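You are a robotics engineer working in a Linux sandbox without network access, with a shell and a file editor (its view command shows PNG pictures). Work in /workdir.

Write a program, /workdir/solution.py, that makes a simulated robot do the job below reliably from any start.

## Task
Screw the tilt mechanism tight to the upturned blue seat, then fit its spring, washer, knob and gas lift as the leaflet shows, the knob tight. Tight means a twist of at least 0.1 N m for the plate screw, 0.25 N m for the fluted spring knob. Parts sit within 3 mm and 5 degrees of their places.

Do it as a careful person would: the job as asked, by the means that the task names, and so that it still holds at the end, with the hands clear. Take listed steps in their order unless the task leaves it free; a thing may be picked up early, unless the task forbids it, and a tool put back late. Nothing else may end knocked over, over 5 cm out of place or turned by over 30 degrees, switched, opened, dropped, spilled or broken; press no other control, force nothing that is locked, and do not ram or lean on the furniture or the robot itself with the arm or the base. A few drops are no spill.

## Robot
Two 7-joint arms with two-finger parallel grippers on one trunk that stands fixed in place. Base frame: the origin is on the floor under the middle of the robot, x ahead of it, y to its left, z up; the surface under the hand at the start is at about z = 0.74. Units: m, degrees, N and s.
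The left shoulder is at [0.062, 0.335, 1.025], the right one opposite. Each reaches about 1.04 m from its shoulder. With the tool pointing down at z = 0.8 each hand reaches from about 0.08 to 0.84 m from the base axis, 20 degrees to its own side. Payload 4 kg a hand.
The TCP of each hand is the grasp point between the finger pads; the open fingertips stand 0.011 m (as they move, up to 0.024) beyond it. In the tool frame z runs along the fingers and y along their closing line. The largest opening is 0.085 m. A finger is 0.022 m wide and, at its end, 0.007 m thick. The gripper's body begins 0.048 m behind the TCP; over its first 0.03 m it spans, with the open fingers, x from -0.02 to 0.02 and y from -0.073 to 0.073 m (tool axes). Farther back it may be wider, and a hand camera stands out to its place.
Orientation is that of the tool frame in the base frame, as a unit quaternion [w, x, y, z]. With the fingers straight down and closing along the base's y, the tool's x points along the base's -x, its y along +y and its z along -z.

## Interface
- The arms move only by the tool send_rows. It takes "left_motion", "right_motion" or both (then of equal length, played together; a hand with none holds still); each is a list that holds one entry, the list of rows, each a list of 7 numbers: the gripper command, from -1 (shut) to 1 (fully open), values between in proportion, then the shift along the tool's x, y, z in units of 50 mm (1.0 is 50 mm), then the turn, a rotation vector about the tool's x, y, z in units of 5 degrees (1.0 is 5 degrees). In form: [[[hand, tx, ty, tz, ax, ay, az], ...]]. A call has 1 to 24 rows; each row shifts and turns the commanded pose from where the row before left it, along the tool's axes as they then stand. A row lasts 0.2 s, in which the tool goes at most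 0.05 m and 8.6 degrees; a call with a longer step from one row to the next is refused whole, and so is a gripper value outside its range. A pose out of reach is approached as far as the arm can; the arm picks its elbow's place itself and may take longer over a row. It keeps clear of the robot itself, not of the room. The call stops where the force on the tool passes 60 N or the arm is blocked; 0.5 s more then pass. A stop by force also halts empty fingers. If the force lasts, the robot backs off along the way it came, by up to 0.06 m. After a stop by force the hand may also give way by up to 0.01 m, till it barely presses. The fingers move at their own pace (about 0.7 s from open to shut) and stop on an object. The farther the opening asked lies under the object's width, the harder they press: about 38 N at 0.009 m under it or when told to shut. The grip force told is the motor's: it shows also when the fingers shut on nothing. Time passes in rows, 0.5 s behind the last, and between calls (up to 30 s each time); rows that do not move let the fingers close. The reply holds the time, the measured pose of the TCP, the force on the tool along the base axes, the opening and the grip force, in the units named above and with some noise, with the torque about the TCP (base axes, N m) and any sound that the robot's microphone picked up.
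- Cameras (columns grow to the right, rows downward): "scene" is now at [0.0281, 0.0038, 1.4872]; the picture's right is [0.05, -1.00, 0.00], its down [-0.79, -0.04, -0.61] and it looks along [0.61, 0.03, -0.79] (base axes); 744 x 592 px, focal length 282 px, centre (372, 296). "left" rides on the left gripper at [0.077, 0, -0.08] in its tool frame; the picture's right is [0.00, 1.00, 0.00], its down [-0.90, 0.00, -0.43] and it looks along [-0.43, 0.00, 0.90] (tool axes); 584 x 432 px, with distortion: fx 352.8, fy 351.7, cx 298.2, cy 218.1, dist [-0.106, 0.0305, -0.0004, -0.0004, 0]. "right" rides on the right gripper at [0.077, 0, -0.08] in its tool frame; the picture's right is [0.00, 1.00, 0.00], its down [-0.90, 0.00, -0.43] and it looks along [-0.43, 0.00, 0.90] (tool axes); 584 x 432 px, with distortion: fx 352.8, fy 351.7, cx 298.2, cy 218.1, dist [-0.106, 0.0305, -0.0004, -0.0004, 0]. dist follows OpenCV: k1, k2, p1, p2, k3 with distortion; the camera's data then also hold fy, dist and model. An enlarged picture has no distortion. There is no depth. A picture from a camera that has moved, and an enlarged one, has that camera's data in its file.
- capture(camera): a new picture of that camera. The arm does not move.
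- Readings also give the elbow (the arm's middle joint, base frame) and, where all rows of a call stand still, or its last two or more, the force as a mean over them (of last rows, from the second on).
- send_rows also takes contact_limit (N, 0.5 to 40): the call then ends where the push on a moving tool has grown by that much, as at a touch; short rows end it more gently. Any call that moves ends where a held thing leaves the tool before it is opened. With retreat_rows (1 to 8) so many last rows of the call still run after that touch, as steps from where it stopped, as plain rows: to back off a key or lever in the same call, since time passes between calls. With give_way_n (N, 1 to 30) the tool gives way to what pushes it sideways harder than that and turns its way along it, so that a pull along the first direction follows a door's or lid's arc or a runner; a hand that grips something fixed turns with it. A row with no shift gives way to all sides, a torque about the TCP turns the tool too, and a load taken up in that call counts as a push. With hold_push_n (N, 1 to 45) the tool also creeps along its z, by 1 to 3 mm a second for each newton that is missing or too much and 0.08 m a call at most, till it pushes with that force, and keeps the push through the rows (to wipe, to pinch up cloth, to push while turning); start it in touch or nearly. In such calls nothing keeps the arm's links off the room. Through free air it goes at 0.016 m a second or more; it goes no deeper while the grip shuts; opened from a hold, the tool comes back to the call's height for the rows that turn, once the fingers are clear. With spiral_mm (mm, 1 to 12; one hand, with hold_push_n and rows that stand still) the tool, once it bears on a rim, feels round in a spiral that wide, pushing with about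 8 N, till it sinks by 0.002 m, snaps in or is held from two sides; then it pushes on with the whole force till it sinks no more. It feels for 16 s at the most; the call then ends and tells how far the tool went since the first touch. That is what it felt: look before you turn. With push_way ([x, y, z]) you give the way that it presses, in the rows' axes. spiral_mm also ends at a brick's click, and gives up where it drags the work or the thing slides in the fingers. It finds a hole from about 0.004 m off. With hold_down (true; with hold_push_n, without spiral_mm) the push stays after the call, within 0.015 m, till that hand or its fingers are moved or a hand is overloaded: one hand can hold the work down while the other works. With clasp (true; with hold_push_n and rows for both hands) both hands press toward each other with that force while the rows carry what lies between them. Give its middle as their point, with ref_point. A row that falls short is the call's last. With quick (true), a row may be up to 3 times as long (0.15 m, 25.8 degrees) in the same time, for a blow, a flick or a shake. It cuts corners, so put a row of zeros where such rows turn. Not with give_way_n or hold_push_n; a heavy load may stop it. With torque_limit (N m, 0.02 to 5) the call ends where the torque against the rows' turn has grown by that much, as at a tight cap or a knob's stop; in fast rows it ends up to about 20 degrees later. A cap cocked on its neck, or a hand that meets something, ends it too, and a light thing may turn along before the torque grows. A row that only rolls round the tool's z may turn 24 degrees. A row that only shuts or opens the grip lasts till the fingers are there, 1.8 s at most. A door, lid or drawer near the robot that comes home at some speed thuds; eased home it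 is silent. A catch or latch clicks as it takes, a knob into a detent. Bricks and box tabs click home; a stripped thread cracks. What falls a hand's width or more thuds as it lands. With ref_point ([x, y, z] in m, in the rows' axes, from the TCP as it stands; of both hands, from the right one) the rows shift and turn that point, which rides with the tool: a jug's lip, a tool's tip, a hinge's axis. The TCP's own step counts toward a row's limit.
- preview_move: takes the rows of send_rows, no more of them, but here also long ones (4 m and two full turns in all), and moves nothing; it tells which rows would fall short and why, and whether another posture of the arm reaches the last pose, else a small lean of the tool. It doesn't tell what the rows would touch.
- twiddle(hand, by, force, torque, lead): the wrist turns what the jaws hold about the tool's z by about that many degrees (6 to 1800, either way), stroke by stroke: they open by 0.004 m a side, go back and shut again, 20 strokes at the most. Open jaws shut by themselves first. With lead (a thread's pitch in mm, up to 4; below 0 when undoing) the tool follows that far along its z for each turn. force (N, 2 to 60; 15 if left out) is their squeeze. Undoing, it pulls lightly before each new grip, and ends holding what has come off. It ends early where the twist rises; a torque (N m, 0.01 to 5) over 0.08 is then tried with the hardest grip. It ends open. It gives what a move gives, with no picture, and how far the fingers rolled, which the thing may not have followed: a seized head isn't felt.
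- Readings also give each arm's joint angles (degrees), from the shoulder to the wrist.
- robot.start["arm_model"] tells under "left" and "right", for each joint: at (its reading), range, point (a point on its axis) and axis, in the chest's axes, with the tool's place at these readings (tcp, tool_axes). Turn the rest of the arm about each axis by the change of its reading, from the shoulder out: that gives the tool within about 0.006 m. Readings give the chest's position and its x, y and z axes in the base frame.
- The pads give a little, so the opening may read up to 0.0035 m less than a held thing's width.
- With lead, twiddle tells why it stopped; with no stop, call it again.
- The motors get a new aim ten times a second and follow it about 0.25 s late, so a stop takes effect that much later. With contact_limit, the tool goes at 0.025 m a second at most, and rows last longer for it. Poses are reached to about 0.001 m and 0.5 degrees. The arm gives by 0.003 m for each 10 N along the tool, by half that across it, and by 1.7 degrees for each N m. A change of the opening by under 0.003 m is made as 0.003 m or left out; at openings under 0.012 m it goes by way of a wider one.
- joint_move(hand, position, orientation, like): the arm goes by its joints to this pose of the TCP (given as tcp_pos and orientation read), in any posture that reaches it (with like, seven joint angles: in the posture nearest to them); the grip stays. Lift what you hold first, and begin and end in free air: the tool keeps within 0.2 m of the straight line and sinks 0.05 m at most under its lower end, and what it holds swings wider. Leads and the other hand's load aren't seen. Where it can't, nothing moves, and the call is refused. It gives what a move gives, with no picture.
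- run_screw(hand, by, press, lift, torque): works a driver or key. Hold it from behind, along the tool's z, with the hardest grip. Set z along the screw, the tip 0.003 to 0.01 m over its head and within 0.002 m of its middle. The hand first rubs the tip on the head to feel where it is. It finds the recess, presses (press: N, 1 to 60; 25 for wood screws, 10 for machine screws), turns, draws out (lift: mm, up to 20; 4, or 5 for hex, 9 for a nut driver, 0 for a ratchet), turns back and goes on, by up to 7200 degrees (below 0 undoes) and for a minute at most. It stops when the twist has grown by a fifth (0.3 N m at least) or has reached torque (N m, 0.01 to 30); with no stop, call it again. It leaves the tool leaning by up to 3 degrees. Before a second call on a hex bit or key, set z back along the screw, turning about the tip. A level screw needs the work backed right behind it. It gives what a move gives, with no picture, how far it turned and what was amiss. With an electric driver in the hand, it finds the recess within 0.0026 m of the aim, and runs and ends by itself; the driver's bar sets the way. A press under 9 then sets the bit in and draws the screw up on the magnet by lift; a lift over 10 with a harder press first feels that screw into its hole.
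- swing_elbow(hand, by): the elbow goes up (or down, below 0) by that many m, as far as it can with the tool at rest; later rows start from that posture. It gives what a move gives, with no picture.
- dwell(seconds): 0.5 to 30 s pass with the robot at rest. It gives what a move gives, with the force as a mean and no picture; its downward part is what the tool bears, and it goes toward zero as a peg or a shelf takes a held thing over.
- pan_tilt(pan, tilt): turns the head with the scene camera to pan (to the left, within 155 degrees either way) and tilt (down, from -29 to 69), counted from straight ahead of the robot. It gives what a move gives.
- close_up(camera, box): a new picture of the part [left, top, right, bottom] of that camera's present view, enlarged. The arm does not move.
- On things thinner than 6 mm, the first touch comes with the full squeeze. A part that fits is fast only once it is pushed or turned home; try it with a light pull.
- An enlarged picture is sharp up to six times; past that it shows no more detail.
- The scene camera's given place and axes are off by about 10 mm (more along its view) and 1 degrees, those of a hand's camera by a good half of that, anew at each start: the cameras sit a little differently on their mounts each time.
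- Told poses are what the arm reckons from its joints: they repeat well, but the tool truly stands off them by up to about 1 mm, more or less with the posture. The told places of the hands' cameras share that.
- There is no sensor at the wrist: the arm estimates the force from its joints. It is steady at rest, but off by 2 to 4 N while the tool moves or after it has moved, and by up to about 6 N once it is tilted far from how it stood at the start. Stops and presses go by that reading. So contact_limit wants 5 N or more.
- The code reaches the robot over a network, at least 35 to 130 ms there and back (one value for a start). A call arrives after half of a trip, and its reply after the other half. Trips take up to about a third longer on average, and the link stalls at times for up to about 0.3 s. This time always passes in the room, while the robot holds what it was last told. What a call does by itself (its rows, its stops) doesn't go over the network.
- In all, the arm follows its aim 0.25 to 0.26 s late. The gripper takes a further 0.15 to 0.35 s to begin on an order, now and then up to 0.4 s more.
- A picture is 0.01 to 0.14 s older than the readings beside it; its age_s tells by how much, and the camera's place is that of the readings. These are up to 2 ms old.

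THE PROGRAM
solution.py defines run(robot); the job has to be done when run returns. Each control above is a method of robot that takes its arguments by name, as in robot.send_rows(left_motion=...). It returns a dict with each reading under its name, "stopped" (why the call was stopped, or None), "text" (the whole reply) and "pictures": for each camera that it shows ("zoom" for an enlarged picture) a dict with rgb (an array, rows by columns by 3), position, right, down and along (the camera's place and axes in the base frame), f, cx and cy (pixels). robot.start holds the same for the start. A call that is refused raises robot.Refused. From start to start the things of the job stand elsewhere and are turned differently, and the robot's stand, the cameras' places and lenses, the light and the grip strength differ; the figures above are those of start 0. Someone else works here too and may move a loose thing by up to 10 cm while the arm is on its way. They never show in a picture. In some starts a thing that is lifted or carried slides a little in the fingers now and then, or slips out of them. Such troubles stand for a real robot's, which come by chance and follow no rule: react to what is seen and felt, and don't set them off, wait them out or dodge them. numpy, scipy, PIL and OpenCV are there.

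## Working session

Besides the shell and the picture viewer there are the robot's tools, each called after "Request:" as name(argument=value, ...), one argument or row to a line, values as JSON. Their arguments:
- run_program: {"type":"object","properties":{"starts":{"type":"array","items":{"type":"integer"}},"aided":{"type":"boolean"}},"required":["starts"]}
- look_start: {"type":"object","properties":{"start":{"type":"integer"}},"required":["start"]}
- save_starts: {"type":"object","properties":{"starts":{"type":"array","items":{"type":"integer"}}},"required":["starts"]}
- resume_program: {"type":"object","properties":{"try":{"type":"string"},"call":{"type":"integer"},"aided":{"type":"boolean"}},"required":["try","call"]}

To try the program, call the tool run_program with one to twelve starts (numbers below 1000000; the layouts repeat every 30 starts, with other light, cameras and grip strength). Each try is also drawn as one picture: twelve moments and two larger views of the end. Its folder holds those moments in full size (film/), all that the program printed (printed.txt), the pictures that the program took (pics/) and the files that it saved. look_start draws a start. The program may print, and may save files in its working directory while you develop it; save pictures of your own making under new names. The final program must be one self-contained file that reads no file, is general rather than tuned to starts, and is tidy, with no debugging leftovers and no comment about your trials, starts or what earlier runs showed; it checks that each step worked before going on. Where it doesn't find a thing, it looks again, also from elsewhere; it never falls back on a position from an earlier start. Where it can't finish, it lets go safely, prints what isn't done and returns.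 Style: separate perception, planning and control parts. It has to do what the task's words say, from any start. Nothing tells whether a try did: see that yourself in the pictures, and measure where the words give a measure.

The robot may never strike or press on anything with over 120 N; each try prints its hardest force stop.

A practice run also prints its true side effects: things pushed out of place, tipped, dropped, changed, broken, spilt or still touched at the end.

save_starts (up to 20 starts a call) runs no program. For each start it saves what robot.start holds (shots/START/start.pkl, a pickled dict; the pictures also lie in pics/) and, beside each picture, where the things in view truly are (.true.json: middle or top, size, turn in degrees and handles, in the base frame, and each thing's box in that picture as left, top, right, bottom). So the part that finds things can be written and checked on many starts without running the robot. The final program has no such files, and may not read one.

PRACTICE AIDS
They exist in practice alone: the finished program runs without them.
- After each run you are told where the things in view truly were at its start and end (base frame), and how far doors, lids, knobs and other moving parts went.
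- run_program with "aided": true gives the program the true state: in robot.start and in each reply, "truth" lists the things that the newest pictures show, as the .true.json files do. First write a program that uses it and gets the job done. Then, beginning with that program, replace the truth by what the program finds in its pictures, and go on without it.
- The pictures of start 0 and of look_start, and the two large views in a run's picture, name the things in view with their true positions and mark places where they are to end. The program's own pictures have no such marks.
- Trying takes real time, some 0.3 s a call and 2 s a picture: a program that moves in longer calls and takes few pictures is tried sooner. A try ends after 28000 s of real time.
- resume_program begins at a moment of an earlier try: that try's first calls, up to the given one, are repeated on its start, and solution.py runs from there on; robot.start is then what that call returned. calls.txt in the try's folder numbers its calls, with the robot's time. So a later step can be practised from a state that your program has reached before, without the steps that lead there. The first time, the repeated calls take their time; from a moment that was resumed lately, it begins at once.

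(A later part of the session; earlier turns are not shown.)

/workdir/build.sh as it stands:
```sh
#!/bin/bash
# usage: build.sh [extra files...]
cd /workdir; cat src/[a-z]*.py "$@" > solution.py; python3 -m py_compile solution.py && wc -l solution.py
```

```bash
cd /workdir; cat src/c2_world.py src/c3_grips.py src/c1_kin.py
```

```text
class World:
    """The things that have been found, and what stands round them."""

    def __init__(self):
        self.things = []
        self.fixtures = {"table": block(250, 1400, -1200, 1200, 0, TABLE / MM)}

    def add(self, kind, pose):
        self.things.append(Thing(kind, pose))
        return self.things[-1]

    def surround(self, thing):
        self.fixtures[thing.kind.name] = moved(SURROUNDINGS[thing.kind], thing.pose)

    def all(self, kind):
        return [thing for thing in self.things if thing.kind is kind]

    def obstacles(self, *ignored):
        return joined(*self.fixtures.values(), *(t.shape for t in self.things if t not in ignored))

    def screens(self, decoys=True):
        """What is known and might be mistaken for a small part."""
        parts = [moved(DECOYS, thing.pose) for thing in self.all(MECHANISM) if decoys]
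        parts += [thing.shape for thing in self.things if (thing.sure or thing.fitted)
                  and (thing.kind in LOOSE_PARTS or decoys and thing.kind in HOLDERS)]
        return grown(joined(*parts), 1.5 * MM if decoys else 0.5 * MM)

    def shift_work(self, change):
        """Moves the seat and all that is fitted to it."""
        for thing in self.things:
            if thing.fitted:
                thing.pose = change @ thing.pose

    def ground(self, points):
        """The height of whatever a small thing would rest on."""
        firm = (SEAT, MECHANISM, PARTS_BOARD)
        return height_at(self.obstacles(*(t for t in self.things if t.kind not in firm)), points)

    def free_spots(self, thing, count=3):
        """Level places round the parts board with nothing near them, the roomiest first."""
        board = self.all(PARTS_BOARD)[0].pose
        spots = board(grid(np.array([0.015, -0.07, 0]), 0.075, 0.15, 0.015).reshape(-1, 3))
        spots[:, 2] = self.ground(spots)
        rim = spots[:, None] + np.array(circle(thing.kind.radius + 0.02, 0, 12))
        spots = spots[np.ptp(self.ground(rim), axis=1) < MM]
        space = sum(np.minimum(distance(self.obstacles(thing), spots + height * UP), height)
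                    for height in (0.03, 0.06, 0.1))
        chosen = []
        for spot in spots[np.argsort(0.05 * norm(spots - board.p) - space)]:
            if len(chosen) < count and all(norm(spot - other) > 0.05 for other in chosen):
                chosen.append(spot)
        return chosen


@functools.cache
def hand_cloud(opening):
    """Points on the hand in the tool frame, each with the gap that it should keep."""
    pads, links = finger_shapes(opening)
    parts = [(pads, 4, 0.0), (links, 8, 2.0), (HAND_BODY[1:2], 25, 10.0),
             (np.delete(HAND_BODY, 1, 0), 14, 6.0)]
    return np.vstack([np.insert(skin(shape, spacing * MM), 3, gap * MM, 1)
                      for shape, spacing, gap in parts])


def laden_cloud(opening, kind=None, held=None):
    """The hand's points together with those of what it holds."""
    cloud = hand_cloud(round(opening, 3))
    return cloud if kind is None else np.vstack([cloud, np.insert(held(kind.skin), 3, 0, 1)])


def room(obstacles, cloud, pose):
    """The gap that a cloud has to spare at the pose, up to 30 mm."""
    points = pose(cloud[:, :3])
    extent = np.einsum("nij,nj->ni", np.abs(obstacles[:, 3:12].reshape(-1, 3, 3)),
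                       obstacles[:, 12:15]) + 0.04
    near = ((obstacles[:, :3] + extent > points.min(0))
            & (obstacles[:, :3] - extent < points.max(0))).all(1)
    return min(float((distance(obstacles[near], points) - cloud[:, 3]).min()), 0.03)


def in_sight(camera, points):
    """Whether the points lie well within a hand camera's picture."""
    local = camera.inverse()(points)
    return (np.abs(local[:, :2]) < local[:, 2:] * [0.68, 0.5]).all()


def between(poses, spacing, degrees):
    """Poses along straight moves through the given ones, those included."""
    yield poses[0]
    for a, b in zip(poses, poses[1:]):
        count = int((np.array(a.gap(b)) / (spacing, degrees)).max()) + 1
        yield from (a.toward(b, (k + 1) / count) for k in range(count))


def twist(a, b):
    """The turn about the vertical that brings the axes of a nearest to those of b."""
    change = b.R @ a.R.T
    return bearing([change[0, 0] + change[1, 1], change[1, 0] - change[0, 1]])


def straightened(tool):
    """The same tool pose with the fingers straight down."""
    return Pose(tool.p, tool_axes(twist(Pose(R=tool_axes(0, 0)), tool), 0))


def sweep(points, a, b, degrees):
    """Poses along the points that go from a's axes to b's by that turn about the vertical."""
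    lengths = np.r_[0, np.cumsum(norm(np.diff(points, axis=0)) + 1e-6)]
    corners = lengths / lengths[-1]
    shares = np.unique(np.r_[corners, np.linspace(0, 1, int(abs(degrees) / 40) + 2)].round(4))
    unturned = Pose(b.p, turn(UP, -degrees) @ b.R)
    return [Pose([np.interp(share, corners, coordinate) for coordinate in np.transpose(points)],
                 turn(UP, share * degrees) @ a.toward(unturned, share).R) for share in shares]


def routes(obstacles, cloud, start, goal):
    """Ways from start to goal that rise, cross as low as is clear and come down."""
    short = twist(start, goal)
    turns = [short] + [short - 360 * np.sign(short)] * int(abs(short) > 60)
    near = norm(start.p - goal.p) < 0.07 and abs(short) < 20
    heights = min(start.p[2], goal.p[2]) + np.arange(0, 0.45, 0.02)
    for degrees, clearance in itertools.product(turns, [0.004] if near else [0.022, 0.009]):
        for z, back in itertools.product(heights, (None, 0.0, 0.035)):
            points = [level(pose.p, max(pose.p[2], z)) for pose in (start, goal)]
            if back is not None:
                x = min(start.p[0], goal.p[0]) - back
                points[1:1] = [np.array([x, *point[1:]]) for point in points]
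            crossing = sweep(points, start, goal, degrees)
            if all(room(obstacles, cloud, pose) >= clearance for pose in between(crossing, 0.02, 8)):
                yield crossing + [goal]
                break


class Reach:
    """What one arm can do."""

    ENOUGH = 7.0

    def __init__(self, kinematics):
        self.kinematics = kinematics

    def strain(self, pose):
        """Nought where the arm reaches easily, 1 at the ends of its range."""
        stretch = self.kinematics.stretch(pose)
        return max((stretch - 0.62) / 0.1, (0.36 - stretch) / 0.1, 0.0)

    def follows(self, posture, poses):
        return self.kinematics.follow(posture, poses)[1][0] > self.ENOUGH

    def postures_for(self, poses, near=None):
        """Unlike postures at the first pose from which the arm can go through all, best first."""
        if max(self.strain(pose) for pose in poses) > 1:
            return []
        postures = self.kinematics.postures(poses[0])
        postures = postures[self.kinematics.comfort(postures) > self.ENOUGH]
        if len(postures) == 0:
            return []
        comfort = self.kinematics.follow(postures, poses)[1]
        change = 0 if near is None else np.degrees(np.abs(postures - near).max(1))
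        wrist_flipped = postures[:, 5] < 0
        chosen = []
        for k in np.argsort(change / 40 + 12 * wrist_flipped - np.minimum(comfort, 25)):
            if comfort[k] > self.ENOUGH and all(np.abs(postures[k] - q).max() > 1 for q in chosen):
                chosen.append(postures[k])
        return chosen[:4]

    def attains(self, pose, rise):
        """Whether the arm can come from high up to over the pose, and down to it."""
        return bool(self.postures_for([self.transit(pose), pose.shifted(rise * UP), pose]))

    def toward(self, point):
        return bearing(point - self.kinematics.shoulder)

    def transit(self, pose, height=1.11):
        """The same axes high over everything, where the arm may change its posture."""
        wrist = self.kinematics.shoulder + 0.42 * heading(self.toward(pose.p))
        return Pose(level(wrist + self.kinematics.hand_length * pose.axis, height), pose.R)

    def halts(self, start, goal):
        """Tool poses, each with its posture, in small steps from one posture to another."""
        count = int(np.degrees(np.abs(goal - start).max()) / 28) + 1
        postures = np.linspace(start, goal, count + 1)[1:]
        return list(zip(map(Pose, *self.kinematics.forward(postures)[:2]), postures))

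    def glimpses(self, obstacles, cloud, mount, carried, points, tool):
        """Two tool poses near the given one from which the points are seen past what is carried."""
        away = -unit(level(tool.R @ mount.p, 0))
        options = itertools.product((0, 0.015, 0.03, 0.045, 0.06, -0.02, -0.04, -0.06),
                                    (0, 0.015, 0.03, 0.05),
                                    ((20, -20), (12, -12), (35, 5), (-35, -5), (32, -32),
                                     (46, -46), (75, 42), (-75, -42)))
        for back, up, sides in sorted(options, key=lambda o: abs(o[0]) + 1.2 * o[1]
                                      + MM * norm(np.subtract(o[2], (20, -20)))):
            poses = [tool.shifted(back * away + up * UP + side * MM * tool.R[:, 1]) for side in sides]
            if all(in_sight(pose @ mount, points) and self.strain(pose) < 1
                   and room(obstacles, cloud, pose) > 0.003
                   and not hidden(joined(obstacles, moved(carried, pose)), points, pose(mount.p)).any()
                   for pose in poses):
                return poses
        return []

    def stands(self, obstacles, screens, cloud, mount, point, size, least, offsets, pitches):
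        """Tool poses from which the camera sees the point, at offsets (sideways, back) in m."""
        options = itertools.product(enumerate(pitches), (0, 30, -30, 60, -60, 100, -100, 180),
                                    (0.0, 0.03, 0.06, 0.1))
        for (_, pitch), yaw, more in sorted(
                options, key=lambda o: o[0][0] * 0.6 + abs(o[1]) / 50 + o[2] / 0.035):
            yaw += self.toward(point) + 180 * (pitches[0] < 0)
            axes = tool_axes(yaw, pitch)
            middle = Pose(point - axes @ mount(UP * (least + more)), axes)
            poses = [middle.shifted(side * axes[:, 1] + back * heading(yaw)) for side, back in offsets]
            eyes = [(pose @ mount).p for pose in poses]
            if (max(self.strain(pose) for pose in poses) < 1
                    and all(room(obstacles, cloud, pose) > 0.012 for pose in between(poses, 0.03, 9))
                    and not any(hidden(screens, point[None] + size * unit(eye - point), eye)[0]
                                for eye in eyes)
                    and self.postures_for(poses)):
                return poses
        raise Failure("there is no place to look from")


# ---- Grips, and how to take a round thing from one pose to another ----

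class Grip:
    """A way to hold a thing: the tool's pose in its frame, and the point that the pads pinch."""

    def __init__(self, pivot, axes, inset, width, aside=0.0, play=10.0, cost=0.0):
        self.pivot, self.cost = np.array(pivot, float) * MM, cost
        self.width, self.opening = width * MM, min((width + play) * MM, WIDEST)
        pinch = np.array([aside * MM, 0, pad_rear(self.width) + PAD_LENGTH - inset * MM])
        self.tool = Pose(self.pivot - axes @ pinch, axes)


MECHANISM_GRIPS = [Grip([0, -15, 13], tool_axes(-90, pitch), 4.5, 58, play=18, cost=pitch / 60)
                   for pitch in (12, 19, 26)]
DRIVER_GRIP = Grip([0, 0, 132], tool_axes(0, 45), 16, 42, play=28)
LIFT_GRIP = Grip([0, 0, 131], tool_axes(0, 45), 12, 49, play=30)


@functools.cache
def fitting_grips(kind):
    """Grips that leave the foot free to go into a hole or over the stud."""
    pitches = [0] + [sign * pitch for pitch in (15, 25, 30, 35, 41, 47, 53) for sign in (1, -1)]
    if kind is SCREW:
        return [Grip([0, 0, 21.6], tool_axes(0, pitch), 3.0, 11, aside, play, cost + 0.1 * bool(aside))
                for pitch in pitches if pitch >= -15
                for aside in (0, 7.5, -7.5) for play, cost in ((10, 0), (5, 0.5))]
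    height, inset = {SPRING: (31, 10), WASHER: (3.5, 2.6), KNOB: (30, 11)}[kind]
    return [Grip([0, 0, height], tool_axes(0, pitch), inset, kind.width / MM, aside, 14, abs(aside) / 20)
            for pitch in pitches for aside in ((0, 7, -7) if kind is WASHER else (0,))]


@functools.cache
def loose_grips(kind):
    """Grips that serve to lay a thing down somewhere else."""
    pitches = [sign * pitch for pitch in (45, 60, 75, 90, 110, 135, 160) for sign in (1, -1)]
    if kind is not SCREW:
        return [Grip(kind.middle / MM + (kind is KNOB) * 8 * UP, tool_axes(0, pitch),
                     2.6 if kind is WASHER else 8, kind.width / MM, 0, 14) for pitch in pitches]
    sideways = [Grip([0, 0, height], turn(X, skew) @ tool_axes(0, pitch), inset, width, aside, play,
                     cost + abs(skew) / 15)
                for height, inset, width in ((21.6, 3.2, 11), (10, 2.2, 6)) for pitch in pitches
                for aside in (0, 7.5, -7.5) for play, cost in ((10, 0), (5, 0.5))
                for skew in ((0, 20, -20) if abs(pitch) in (75, 90) else (0,))]
    lengthwise = [Grip([0, 0, 12], turn(X, roll) @ tool_axes(yaw + skew, 0), 3.4, 24.5, aside, 7,
                       1.5 + abs(skew) / 15 + abs(aside) / 10)
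                  for roll in (81, 100, 62) for yaw in (0, 180) for skew in (0, 16, -16)
                  for aside in (0, 6, -6, 8.5, -8.5)]
    return lengthwise + [grip for grip in sideways if room(
        kind.shape, laden_cloud(grip.opening), grip.tool) > MM and (grip.width > 0.01 or room(
            kind.shape, laden_cloud(grip.width + 3 * MM), grip.tool) > 0)]


def turned_round(pose, step=15):
    """A round thing's pose at all turns about its axis, starting with its y level."""
    side = np.cross(UP, pose.axis) if 3 < pose.tilt < 177 else np.cross(pose.axis, X)
    side = unit(side)
    axes = np.column_stack([np.cross(side, pose.axis), side, pose.axis])
    return [Pose(pose.p, axes @ turn(UP, a)) for a in range(0, 360, step)]


def alike(thing):
    """The poses that a round thing may be taken to have; some are the same either way up."""
    poses = [thing.pose]
    if thing.kind in (SPRING, WASHER):
        poses.append(thing.pose.turned(turn(thing.pose.R[:, 0], 180), thing.middle))
    return poses


def hand_poses(reach, obstacles, grip, poses, count):
    """The best few (cost, tool pose) for a grip on a thing at any of the poses."""
    axes = np.array([pose.R for pose in poses]) @ grip.tool.R
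    leans, rolls = np.degrees([np.arccos(np.clip(-axes[:, 2, 2], -1, 1)),
                               np.arcsin(np.clip(np.abs(axes[:, 2, 1]), 0, 1))])
    options = []
    for k in np.flatnonzero((leans < 63) & (rolls < 35)):
        tool = poses[k] @ grip.tool
        strain = reach.strain(tool)
        if strain < 1:
            options.append((grip.cost / 2 + (leans[k] / 45) ** 2 + (rolls[k] / 15) ** 2 + strain ** 2,
                            tool))
    cloud, found = laden_cloud(grip.opening), []
    for cost, tool in sorted(options, key=lambda option: option[0]):
        spare = room(obstacles, cloud, tool.shifted(1.2 * MM * UP))
        if spare > 0 and all(room(obstacles, cloud, tool.shifted(z * UP)) > 0 for z in (0.012, 0.035)):
            found.append((cost + 1.5 / (1 + spare / MM), tool))
            if len(found) == count:
                break
    return found


Transfer = collections.namedtuple("Transfer", "cost side thing grip take leave")


def plan_transfer(reaches, world, things, grips, goals, rise, limit=np.inf):
    """The cheapest way to take one of the things to one of the goals, or None.

    rise is how far over the goal the thing has to arrive. Grips that have failed cost more.
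    """
    leaves, options = {}, []
    for (side, reach), thing in itertools.product(reaches.items(), things):
        obstacles = world.obstacles(thing)
        poses = [pose for start in alike(thing) for pose in turned_round(start)]
        for grip in grips:
            takes = hand_poses(reach, obstacles, grip, poses, 4)
            if takes and (side, grip) not in leaves:
                leaves[side, grip] = hand_poses(reach, obstacles, grip, goals, 6)
            doubt = 0.4 * len(thing.failed) + 1.5 * thing.failed.count(grip)
            options += [Transfer(doubt + first + second + abs(twist(take, leave)) / 300,
                                 side, thing, grip, take, leave)
                        for first, take in takes for second, leave in leaves[side, grip]]
    attains = functools.cache(lambda side, pose, rise: reaches[side].attains(pose, rise))
    for option in sorted(options, key=lambda option: option.cost):
        if (option.cost < limit and attains(option.side, option.take, 0.035)
                and attains(option.side, option.leave, rise)):
            return option
    return None


def resting_poses(reach, world, thing):
    """Poses at free spots from which a thing is easily taken up again."""
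    kind, poses = thing.kind, []
    tilt = 90 if kind is not SCREW else np.clip(thing.pose.tilt - 55, 81, None)
    for spot in world.free_spots(thing):
        if kind is not SCREW and thing.pose.tilt < 120:
            poses += turned_round(Pose(spot))
            continue
        for yaw in (0, 35, -35):
            pose = leaning(kind, spot, turn(UP, reach.toward(spot) + 180 + yaw) @ turn(Y, tilt) @ UP)
            poses += turned_round(pose.shifted((spot[2] + MM - pose(kind.skin)[:, 2].min()) * UP))
    return poses


def plan_fitting(reaches, world, things, goal, rise):
    """The next move toward having one of the things at the goal (or None), and whether it is the last.

    A thing that cannot go there directly is first laid down where it can be taken better.
    """
    kind = things[0].kind
    direct = plan_transfer(reaches, world, things, fitting_grips(kind), turned_round(goal), rise)
    if direct and direct.cost < 4.5 + direct.thing.moves:
        return direct, True
    plans = [plan_transfer(reaches, world, [thing], loose_grips(kind) + fitting_grips(kind),
                           resting_poses(reaches["right"], world, thing), 0.012)
             for thing in things if thing.moves <= min(other.moves for other in things) + 1]
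    if any(plans):
        return min(filter(None, plans), key=lambda plan: plan.cost + plan.thing.moves), False
    return direct, True


def plan_turn(reach, obstacles, grip, poses, rise, wishes=()):
    """The easiest tool pose for a grip on a thing at any of the poses that meets most wishes."""
    best = None
    for _, tool in hand_poses(reach, obstacles, grip, poses, 14):
        if reach.attains(tool, rise):
            met = [bool(wish(tool)) for wish in wishes]
            if all(met):
                return tool
            if best is None or met > best[0]:
                best = met, tool
    if best is None:
        raise Failure("the place is out of reach")
    return best[1]


def plan_stroke(reaches, obstacles, knob):
    """The arm, the grip and the tool poses of a long clockwise stroke round the knob's axis."""
    for pitch, span in ((0, 150), (-12, 120), (-20, 120), (12, 90), (-28, 90), (20, 60), (-36, 60)):
        grip = Grip([0, 0, 30], tool_axes(0, pitch), 11, 53, play=15)
        strokes = [(side, [Pose(knob, turn(UP, first - a)) @ grip.tool for a in range(0, span + 1, 30)])
                   for side in reaches for first in range(0, 360, 20)]
        strokes.sort(key=lambda stroke: max(map(reaches[stroke[0]].strain, stroke[1])))
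        for side, poses in strokes:
            if (max(map(reaches[side].strain, poses)) < 0.9
                    and all(room(obstacles, laden_cloud(grip.opening), pose) > 0 for pose in poses)
                    and reaches[side].postures_for([poses[0].shifted(0.04 * UP), *poses])):
                return side, grip, poses
    raise Failure("the knob is out of reach")

# ======================================================================================
# Planning
# ======================================================================================

JOINT_FREEDOM = np.array([1, 1, 0.15, 1, 1, 1, 1])


class Kinematics:
    """The joint model of one arm; every method works on a batch of postures (radians)."""

    def __init__(self, model, chest):
        self.points = chest(model["point"])
        self.axes = unit(np.array(model["axis"]) @ chest.R.T)
        self.home = np.radians(model["at"])
        self.low, self.high = np.radians(model["range"]).T
        self.tool = chest @ Pose(model["tcp"], spin(rotvec(np.array(model["tool_axes"]).T)))
        self.shoulder = self.points[1]
        self.hand_length = norm(self.tool.p - self.points[5])
        self.skew = np.cross(np.eye(3)[None], self.axes[:, None])

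    def stretch(self, pose):
        """How far the wrist is from the shoulder with the tool at the pose."""
        return norm(pose.p - self.hand_length * pose.axis - self.shoulder)

    def forward(self, q):
        """Tool positions, tool axes, Jacobians and joint positions."""
        R = np.tile(np.eye(3), (len(q), 1, 1))
        t = np.zeros((len(q), 3))
        joints, axes = [], []
        for point, axis, K, a in zip(self.points, self.axes, self.skew, (q - self.home).T):
            joints.append(R @ point + t)
            axes.append(R @ axis)
            a = a[:, None, None]
            R = R @ (np.eye(3) + np.sin(a) * K + (1 - np.cos(a)) * (K @ K))
            t = joints[-1] - R @ point
        p = R @ self.tool.p + t
        joints, axes = np.stack(joints, 1), np.stack(axes, 1)
        jacobian = np.concatenate([np.cross(axes, p[:, None] - joints), axes], 2)
        return p, R @ self.tool.R, jacobian.transpose(0, 2, 1), joints

    def step(self, q, p, R, damping=1e-4, freedom=1.0):
        """One least-motion step toward the poses; also the error that stood before it."""
        now_p, now_R, J, _ = self.forward(q)
        error = np.concatenate([p - now_p, rotvec(R @ now_R.transpose(0, 2, 1))], 1)
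        Jt = (J * freedom).transpose(0, 2, 1)
        dq = (Jt @ np.linalg.solve(J @ Jt + damping * np.eye(6), error[..., None]))[..., 0]
        dq /= np.maximum(1.0, np.abs(dq).max(1) / 0.5)[:, None]
        return q + dq, norm(error)

    def postures(self, pose, count=48):
        """Postures within the joints' ranges that put the tool at the pose."""
        rng = np.random.default_rng(0)
        q = rng.uniform(self.low, self.high, (count, 7))
        q[:, 0] *= 0.5
        q[:, 1] = rng.uniform(0.0, 1.1, count)
        q[:, 2] *= 0.45
        for _ in range(30):
            q, error = self.step(q, pose.p, pose.R[None], 1e-3)
            q = wrap(q, 2 * np.pi)
            q[:, 3] = np.clip(q[:, 3], self.low[3], self.high[3] + 0.1)
        return q[(error < 2e-3) & (self.margin(q) > 0)]

    def margin(self, q):
        """Degrees left to the nearest end of a joint's range, a straight elbow being one."""
        room = np.degrees(np.minimum(q - self.low, self.high - q))
        room[:, 3] = np.minimum(room[:, 3], (np.degrees(q[:, 3]) - 6) / 1.5)
        return room.min(1)

    def comfort(self, q):
        """The margin, lessened where the elbow hangs low or swings in toward the trunk."""
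        elbow = self.forward(q)[3][:, 3] - self.shoulder
        inward = -elbow[:, 1] * np.sign(self.shoulder[1])
        trunk = np.hypot(np.maximum(0.335 - inward, 0), np.maximum(elbow[:, 0], 0))
        return np.minimum.reduce([self.margin(q), (elbow[:, 2] - 0.08) * 150,
                                  (trunk - 0.17) * 200, (elbow[:, 0] + 0.2) * 150])

    def follow(self, q, poses):
        """Postures after straight moves through the poses, and the least comfort on the way."""
        least = self.comfort(q)
        for a, b in zip(poses, poses[1:]):
            distance, degrees = a.gap(b)
            count = int(max(distance / 0.03, degrees / 6)) + 1
            for share in np.arange(1, count + 1) / count:
                pose = a.toward(b, share)
                before = q
                for _ in range(3):
                    q, error = self.step(q, pose.p, pose.R[None], freedom=JOINT_FREEDOM)
                whirl = np.degrees(np.abs(q - before).max(1))
                least = np.minimum.reduce([least, self.comfort(q), 50 - whirl,
                                           np.where(error < 2e-3, 90, -90)])
        return q, least
```

```bash
cd /workdir; cat dev/dry_stubs.py; cat dev/dryall.sh; cat dev/hook.py; wc -l dev/dry.py; cat dev/sum.sh dev/res.sh
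```

```text
Arm.calibrate=lambda s:True
def _round(V,k,m,*a):
    t=nearest_true(k,m);return Pose(t.pose.p,t.pose.R),0.8*(norm(t.middle-m)<.02)
def _likely(V,k,places,rot,count=1,apart=3):
    c=places.mean((0,1));h=np.ptp(places.reshape(-1,3),axis=0)/2
    return [(Pose(t.middle-k.middle,t.pose.R) if k in LOOSE_PARTS and 0 else Pose(t.middle-k.middle) if k in LOOSE_PARTS else Pose(t.pose.p,t.pose.R),0.9) for t in TRUE if t.kind is k and (k not in LOOSE_PARTS or (np.abs(t.middle-c)[:2]<=h[:2]).all())]
def _near(V,o,p,*a):
    if o is head_edges:
        t=nearest_true(SCREW,p.p);return Pose(level(t.pose.p,.778 if getattr(t,'tight',0) else .783)),0.7*(norm(t.pose.p-p.p)<.01)
    return p,0.7
stub('find_level',lambda V,k,g,*a,**kw:(nearest_true(k,g.p).pose.shifted(0),0.8));stub('find_round',_round);stub('likely_poses',_likely)
stub('find_near',_near);stub('find_held',lambda v,k,p,pv:(p,0.6))
stub('find_flat',lambda V,g,o,*a:(nearest_true(SEAT if o is insert_edges else MECHANISM,g.p).pose.shifted(0),0.8))
_tr=Worker.travel
def _travel(s,goal,then=()):
    try: return _tr(s,goal,then)
    except Failure as e:
        if VERB:
            f=sys._getframe(1);builtins.print('   travel failed in',f.f_code.co_name,f.f_back.f_code.co_name,e,'from',s.arm.pose.p,s.arm.pose.axis,np.degrees(s.arm.posture).round(),'to',goal.p,goal.axis,'strain',[round(s.reach.strain(p),2) for p in [s.arm.pose,goal,*then]][:6],'room',round(room(s.obstacles,s.cloud,s.arm.pose),4),round(room(s.obstacles,s.cloud,goal),4))
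        if '-x' in sys.argv: sys.exit()
        raise
Worker.travel=_travel
G['find_weave']=lambda *a:TRUE[0].pose.shifted(0)
_gl=Worker.glimpse
def _glimpse(s,*a):
    r=_gl(s,*a)
    if not r: builtins.print(S,'no glimpse for',s.load.kind.name)
    return r
Worker.glimpse=_glimpse
_wi=Worker.wind
def _wind(s,*a):
    r=_wi(s,*a)
    if VERB and not r: builtins.print(S,'wind',r,robot.strokes,[t.pose.p for t in TRUE if t.kind in (KNOB,WASHER,SPRING)],s.world.all(KNOB)[0].pose.p)
    return r
Worker.wind=_wind
#!/bin/bash
cd /workdir; rm -f /tmp/dry/*; L=${@:-0 1 2 3 4 5 6 7 8 9 10 11 12 13 15 16 17 18 19 20 21 22 23 24 25 26 27 28 29}
echo $L | tr ' ' '\n' | xargs -P2 -I{} sh -c 'timeout 200 python3 dev/dry.py {} -v > /tmp/dry/{}.txt 2>&1'
cd /tmp/dry; for f in $(ls | sort -n); do grep -v "Done\|plan \|^  File\|^    [a-z~^]" $f | cut -c1-150 | awk '!s[substr($0,1,40)]++' | head -4; done

# ---------------- dev hook ----------------
import pickle,time,traceback,sys,os,builtins
np.set_printoptions(precision=4,suppress=True,linewidth=200);cv2.setNumThreads(1)
TRACE=open('trace.txt','w');OUT=open('out.txt','w');NV=[0];LINK=[None];JOB=[None];TR={}
def P(*a): builtins.print('%d'%getattr(LINK[0],'n',0),*a,file=OUT,flush=True)
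def print(*a):
    P('##',*a,'t=%d'%LINK[0].readings['time_s'])
    if str(a[0]).startswith('Done'): snap(a[0])
    else:
        e=sys.exc_info()[1]
        if e and not isinstance(e,Failure): P(traceback.format_exc())
        builtins.print(*a);MIS[0]+=1
        if MIS[0]>=MIS[1]: JOB[0].stand_clear=lambda:None;raise SystemExit_()
class SystemExit_(Exception): pass
MIS=[0,9]
def mm(v): return '['+' '.join('%.1f'%x for x in np.ravel(v)*1000)+']'
def extra(o):
    return [l[:160] for l in o['text'].split('\n') if l.strip() and not l.startswith(('time_s','left_','right_','chest','head pan','left joints','right joints'))]
_call=Link.call
def call(s,control,**k):
    LINK[0]=s;s.n=getattr(s,'n',0)+1
    try: o=_call(s,control,**k)
    except Failure as e: P('  refused',str(e)[:60],'like' in k and (np.round(s.readings[k['hand']+'_joint angles']).astype(int),np.round(k['like']).astype(int)));raise
    if 'left_tcp_pos' in o:
        h=k.get('hand') or ('left' if 'left_motion' in k else 'right')
        builtins.print(s.n,'%.1f'%o['time_s'],control,h[0],len(k.get(h+'_motion',[[]])[0]),{a:b for a,b in k.items() if not a.endswith('motion') and a not in('like','orientation','position','hand','push_way')} or '',mm(o[h+'_tcp_pos']),'F',o[h+'_contact_force'],'T',o[h+'_wrist_torque'],'op',mm(o[h+'_opening']),str(o['stopped'] or '')[:40],file=TRACE,flush=True)
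    if o.get('truth'):
        s.truth=o['truth']
    if control=='preview_move':
        if 'would fall short' in str(o): P('  preview',str(o['text'])[:150].replace('\n',' '))
    elif control not in('close_up','capture'):
        e=[x for x in extra(o) if 'heard' in x or 'stop' not in x.lower()[:12]]
        if control=='joint_move': P('  joint_move',k['hand'],np.round(o[k['hand']+'_joint angles']).astype(int))
        if (o['stopped'] and not 'contact_limit' in k) or any('heard' in x for x in e) or (o['stopped'] and 'left the' in o['stopped']): P('  ',control,str(o['stopped'])[:150],[x for x in e if 'heard' in x])
    return o
Link.call=call
NAMES={'seat':'blue task seat','tilt mechanism':'small tilt mechanism','parts board':'knob board','electric driver':'electric cross screwdriver','gas lift':'short gas lift','screw':'plate screw','spring':'tilt spring','washer':'spring washer','knob':'fluted spring knob'}
def true(name): return [t for t in getattr(LINK[0],'truth',None) or [] if t['name']==NAMES.get(name,name)]
def vs(kind,pose):
    c=pose(kind.middle+(0.04*X if kind is MECHANISM else 0));T=true(kind.name)
    if not T: return 'no truth'
    t=min(T,key=lambda t:norm(c-t['centre']));return 'err %s tilt %.0f/%s'%(mm(c-t['centre']),pose.tilt,t.get('tilt'))
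def keep(view,tag,**k):
    NV[0]+=1;s=LINK[0];view.name=NV[0]
    pickle.dump(dict(png=cv2.imencode('.png',view.rgb.astype(np.uint8))[1],f=view.f,cx=view.centre[0]+.5,cy=view.centre[1]+.5,p=view.pose.p,R=view.pose.R,tag=tag,n=s.n,truth=getattr(s,'truth',None),
      readings={a:b for a,b in s.readings.items() if a not in('pictures','truth','text','arm_model')},**k),open(f'v{NV[0]:03d}.pkl','wb'))
    return view
_look=Arm.look
def look(s,point=None,half=0.05):
    f=sys._getframe(1)
    while f.f_code.co_name in('_shoot','<listcomp>','survey','wrapped'): f=f.f_back
    return keep(_look(s,point,half),s.side[0]+' '+f.f_code.co_name,mount=(s.mount.p,s.mount.R),point=point)
Arm.look=look
def spy(owner,name,after=None,before=None):
    f=owner[name] if isinstance(owner,dict) else getattr(owner,name)
    def wrapped(*a,**k):
        if before: before(*a,**k)
        r=f(*a,**k)
        if after: after(r,*a,**k)
        return r
    if isinstance(owner,dict): owner[name]=wrapped
    else: setattr(owner,name,wrapped)
G=globals();FITS=[]
def vn(views): return 'v%d-%d'%(views[0].name,views[-1].name)
def fit(views,outline,pose,guess=None):
    for v in views: FITS.append((v.name,placed(outline(pose.inverse()(v.eye)),pose)[:,:3].astype(np.float32),guess and (guess.p,guess.R),(pose.p,pose.R)))
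    pickle.dump(FITS,open('fits.pkl','wb'))
def pitch_of(t): return round(np.degrees(np.arcsin(-t.R[2,0])))
spy(G,'find_mount',lambda r,*a:P('mount',mm(r[0].p-MOUNT.p),'%.2f'%r[1]))
spy(G,'find_level',lambda r,V,k,g,h,y,o=None,**kw:(fit(V,o or k.outline,r[0],g),P('level',k.name,vn(V),mm(r[0].p),'%.1f'%r[0].yaw,'q %.2f'%r[1],vs(k,r[0]))))
spy(G,'find_round',lambda r,V,k,m,*a,**kw:(fit(V,k.outline,r[0],Pose(m)),P('round',k.name,vn(V),mm(r[0](k.middle)),'from',mm(m-r[0](k.middle)),'q %.2f'%r[1],vs(k,r[0]))))
spy(G,'find_near',lambda r,V,o,p,*a:P(' near: no views') if not V else (fit(V,o,r[0],p),P(' near',sys._getframe(2).f_code.co_name,vn(V),mm(r[0].p-p.p),'q %.2f'%r[1])))
spy(G,'find_held',lambda r,v,k,p,pv:(fit([v],k.outline,r[0],p),P(' held',k.name,vn([v]),'foot',mm(r[0].p-p.p),'turn %.1f'%angle(r[0].axis,p.axis),'q %.2f'%r[1],vs(k,r[0]))))
spy(G,'plan_fitting',lambda r,*a:r[0] and P('plan',r[0].side,r[0].thing.kind.name,mm(r[0].thing.middle),'final' if r[1] else 'rest','cost %.1f'%r[0].cost,pitch_of(r[0].take),pitch_of(r[0].leave),'w',mm(r[0].grip.width)))
spy(Worker,'take',lambda r,s,t,g,tool:P(' took',t.kind.name,'op',mm(s.arm.opening),'off',mm(s.arm.pose.p-tool.p),'F',s.arm.force))
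LOW={}
spy(Worker,'lower',lambda r,s,z,*a:LOW.update(n=LOW['n']+1) if 'n' in LOW else P('  lower to',mm(z),'foot',mm(s.foot),'F',s.arm.force))
spy(Worker,'insert',lambda r,s,m,d,e,h,*a:P('  insert',r,'taps',TAPS.pop('n',0),TAPS.pop('z',''),'foot-mouth',mm(s.foot-m)),lambda s,m,*a:TAPS.update(n=0,z='',m=m,w=s))
TAPS={}
spy(Arm,'feel',lambda r,s,o,l=6,v=0:TAPS.update(n=TAPS['n']+1,z=TAPS['z']+' %.1f'%((TAPS['w'].foot-TAPS['m'])[2]*1000)) if 'n' in TAPS and v==0.004 else 0)
spy(Job,'measure',lambda r,s,t,*o:P('measure',t.kind.name,'v%d'%NV[0],mm(t.pose.p),'%.2f'%t.pose.yaw,vs(t.kind,t.pose)))
spy(Job,'screw_height',lambda r,s,V,i:P('screw',i,r[0] and mm(r[0]),'askew',mm(r[1])))
spy(G,'find_flat',lambda r,V,g,o,f=None:(fit(V,o,r[0],g),P(' flat',vn(V),mm(r[0].p-g.p),'%.2f'%(r[0].yaw-g.yaw),'q %.2f'%r[1])))
spy(G,'find_weave',lambda r,b,s,V,m:P(' weave',r and (mm(r.p-s.p),'miss',mm(((r.inverse()@m)(HOLES)-HOLES)[:,:2]))))
spy(Worker,'set_down',lambda r,s,*a:P('  set down, lowerings',LOW.pop('n',0)),lambda *a:LOW.update(n=0))
spy(Job,'proud',lambda r,s,t,f:P('inspect',t.kind.name,mm(r),vs(t.kind,t.pose)))
spy(Worker,'drive',lambda r,s,h:P('  drive',r,'seat',[(t['centre'],t['yaw']) for t in true('seat')]))
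spy(Worker,'reseat',lambda r,s,t,f,rise:P('  reseat (upright) rise',rise))
SI=open('sight.txt','w')
def _si(r,V,k,*a):
    if k in LOOSE_PARTS:
        for p,sc in r:
            T=true(k.name);builtins.print(k.name,vn(V),'%.3f'%sc,'%.0f'%(1e3*min([norm((p(k.middle)-t['centre'])[:2]) for t in T],default=1)),mm(p.p),file=SI,flush=True)
spy(G,'likely_poses',_si)
spy(Worker,'wind',lambda r,s,*a:P('  wind',r))
spy(Job,'__init__',lambda r,s,robot:(JOB.__setitem__(0,s),LINK.__setitem__(0,s.link)))
def snap(tag):
    j=JOB[0];K={k.name:k for k in G.values() if isinstance(k,Kind)};I=j.world.things.index
    pickle.dump(dict(n=j.link.n,things=[(t.kind.name,t.pose.p,t.pose.R,t.sure,t.fitted,t.moves) for t in j.world.things],fixtures=j.world.fixtures,screws={i:I(t) for i,t in j.screws.items()},
        arms={s:(w.arm.mount.p,w.arm.mount.R,w.parked,w.arm.asked) for s,w in j.workers.items()},left=LEFT[0]),open('snap%d.pkl'%j.link.n,'wb'))
LEFT=[None];RESUME=None
_steps=Job.steps
def steps(j):
    S=_steps(j)
    if RESUME:
        d=pickle.load(open(RESUME[0],'rb'));K={k.name:k for k in G.values() if isinstance(k,Kind)}
        for n,p,R,a,b,c in d['things']: t=j.world.add(K[n],Pose(p,R));t.sure,t.fitted,t.moves=a,b or (n=='tilt mechanism' and RESUME[1]>1),c
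        j.seat,j.mechanism,j.lift,j.board,j.driver=j.world.things[:5];j.world.fixtures=d['fixtures'];j.screws={i:j.world.things[k] for i,k in d['screws'].items()}
        for s,(p,R,pk,ask) in d['arms'].items(): w=j.workers[s];w.arm.mount=Pose(p,R);w.parked=pk;w.arm.asked=ask
        S=S[RESUME[1]:];j.link.n=d['n']
    return S[:STOP[0]]
STOP=[None];Job.steps=steps
_run=run
def run(robot):
    try: _run(robot)
    except SystemExit_: pass
    except Exception: P(traceback.format_exc());raise
126 dev/dry.py
#!/bin/bash
# usage: sum.sh RUN
cd /workdir; for d in $(ls -d runs/$1_start* | sort -t t -k3 -n); do echo "== $d: $(grep -c refused $d/out.txt) refused, $(grep -c '  joint_move' $d/out.txt) swings, $(grep -c 'took tilt' $d/out.txt) carries, $(grep -c 'round.* q 0.[01]' $d/out.txt) false looks, drives $(grep '  drive' $d/out.txt | awk '{printf substr($3,1,1)}'), taps $(grep '  insert' $d/out.txt | awk '{printf "%s%s ",substr($3,1,1),$5}')"; grep "## [MGW]\|Traceback\|upright\|thud\|left the" $d/out.txt | cut -c1-130 | head -${2:-9}; tail -1 $d/out.txt | cut -c1-100; done
#!/bin/bash
# usage: res.sh RUNDIRGLOB CALL STEP [STOP]
cd /workdir; f=$(ls -d /workdir/runs/$1*/snap$2.pkl)
echo "RESUME=('$f',$3);STOP[0]=${4:-None}" > /tmp/res.py; ./build.sh dev/hook.py /tmp/res.py
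```

```bash
cd /workdir; sed -i 's/^def _round(V,k,m,\*a):/def _round(V,k,m,*a,**kw):/' dev/dry_stubs.py; grep -n "sightings\|plan_fitting\|set_upright" dev/dry.py; mkdir -p /tmp/dry; ./build.sh; time dev/dryall.sh 0 2 6 11 16 24 26 27 28 29
```

```text
118:_pf=plan_fitting
119:def plan_fitting(*a):
2634 solution.py
0 END pics 144 joint moves 13 [t=844 n=817 cpu=36]
2 wind False 10 [array([ 0.648, -0.02 ,  0.879]), array([ 0.648, -0.02 ,  0.823]), array([ 0.648, -0.02 ,  0.865])] [ 0.648 -0.02   0.879]
2 END pics 130 joint moves 11 [t=801 n=746 cpu=24]
6 END pics 148 joint moves 16 [t=835 n=800 cpu=35]
11 END pics 132 joint moves 15 [t=809 n=748 cpu=31]
16 END pics 140 joint moves 14 [t=809 n=771 cpu=38]
24 END pics 144 joint moves 22 [t=875 n=818 cpu=41]
26 END pics 136 joint moves 8 [t=742 n=747 cpu=29]
27 wind False 10 [array([ 0.648, -0.091,  0.879]), array([ 0.648, -0.091,  0.823]), array([ 0.648, -0.091,  0.865])] [ 0.648 -0.091  0.879]
27 END pics 130 joint moves 10 [t=800 n=743 cpu=24]
28 END pics 144 joint moves 13 [t=848 n=808 cpu=39]
29 END pics 140 joint moves 14 [t=795 n=774 cpu=35]
real	2m55.345s
user	5m37.286s
sys	0m2.813s
```

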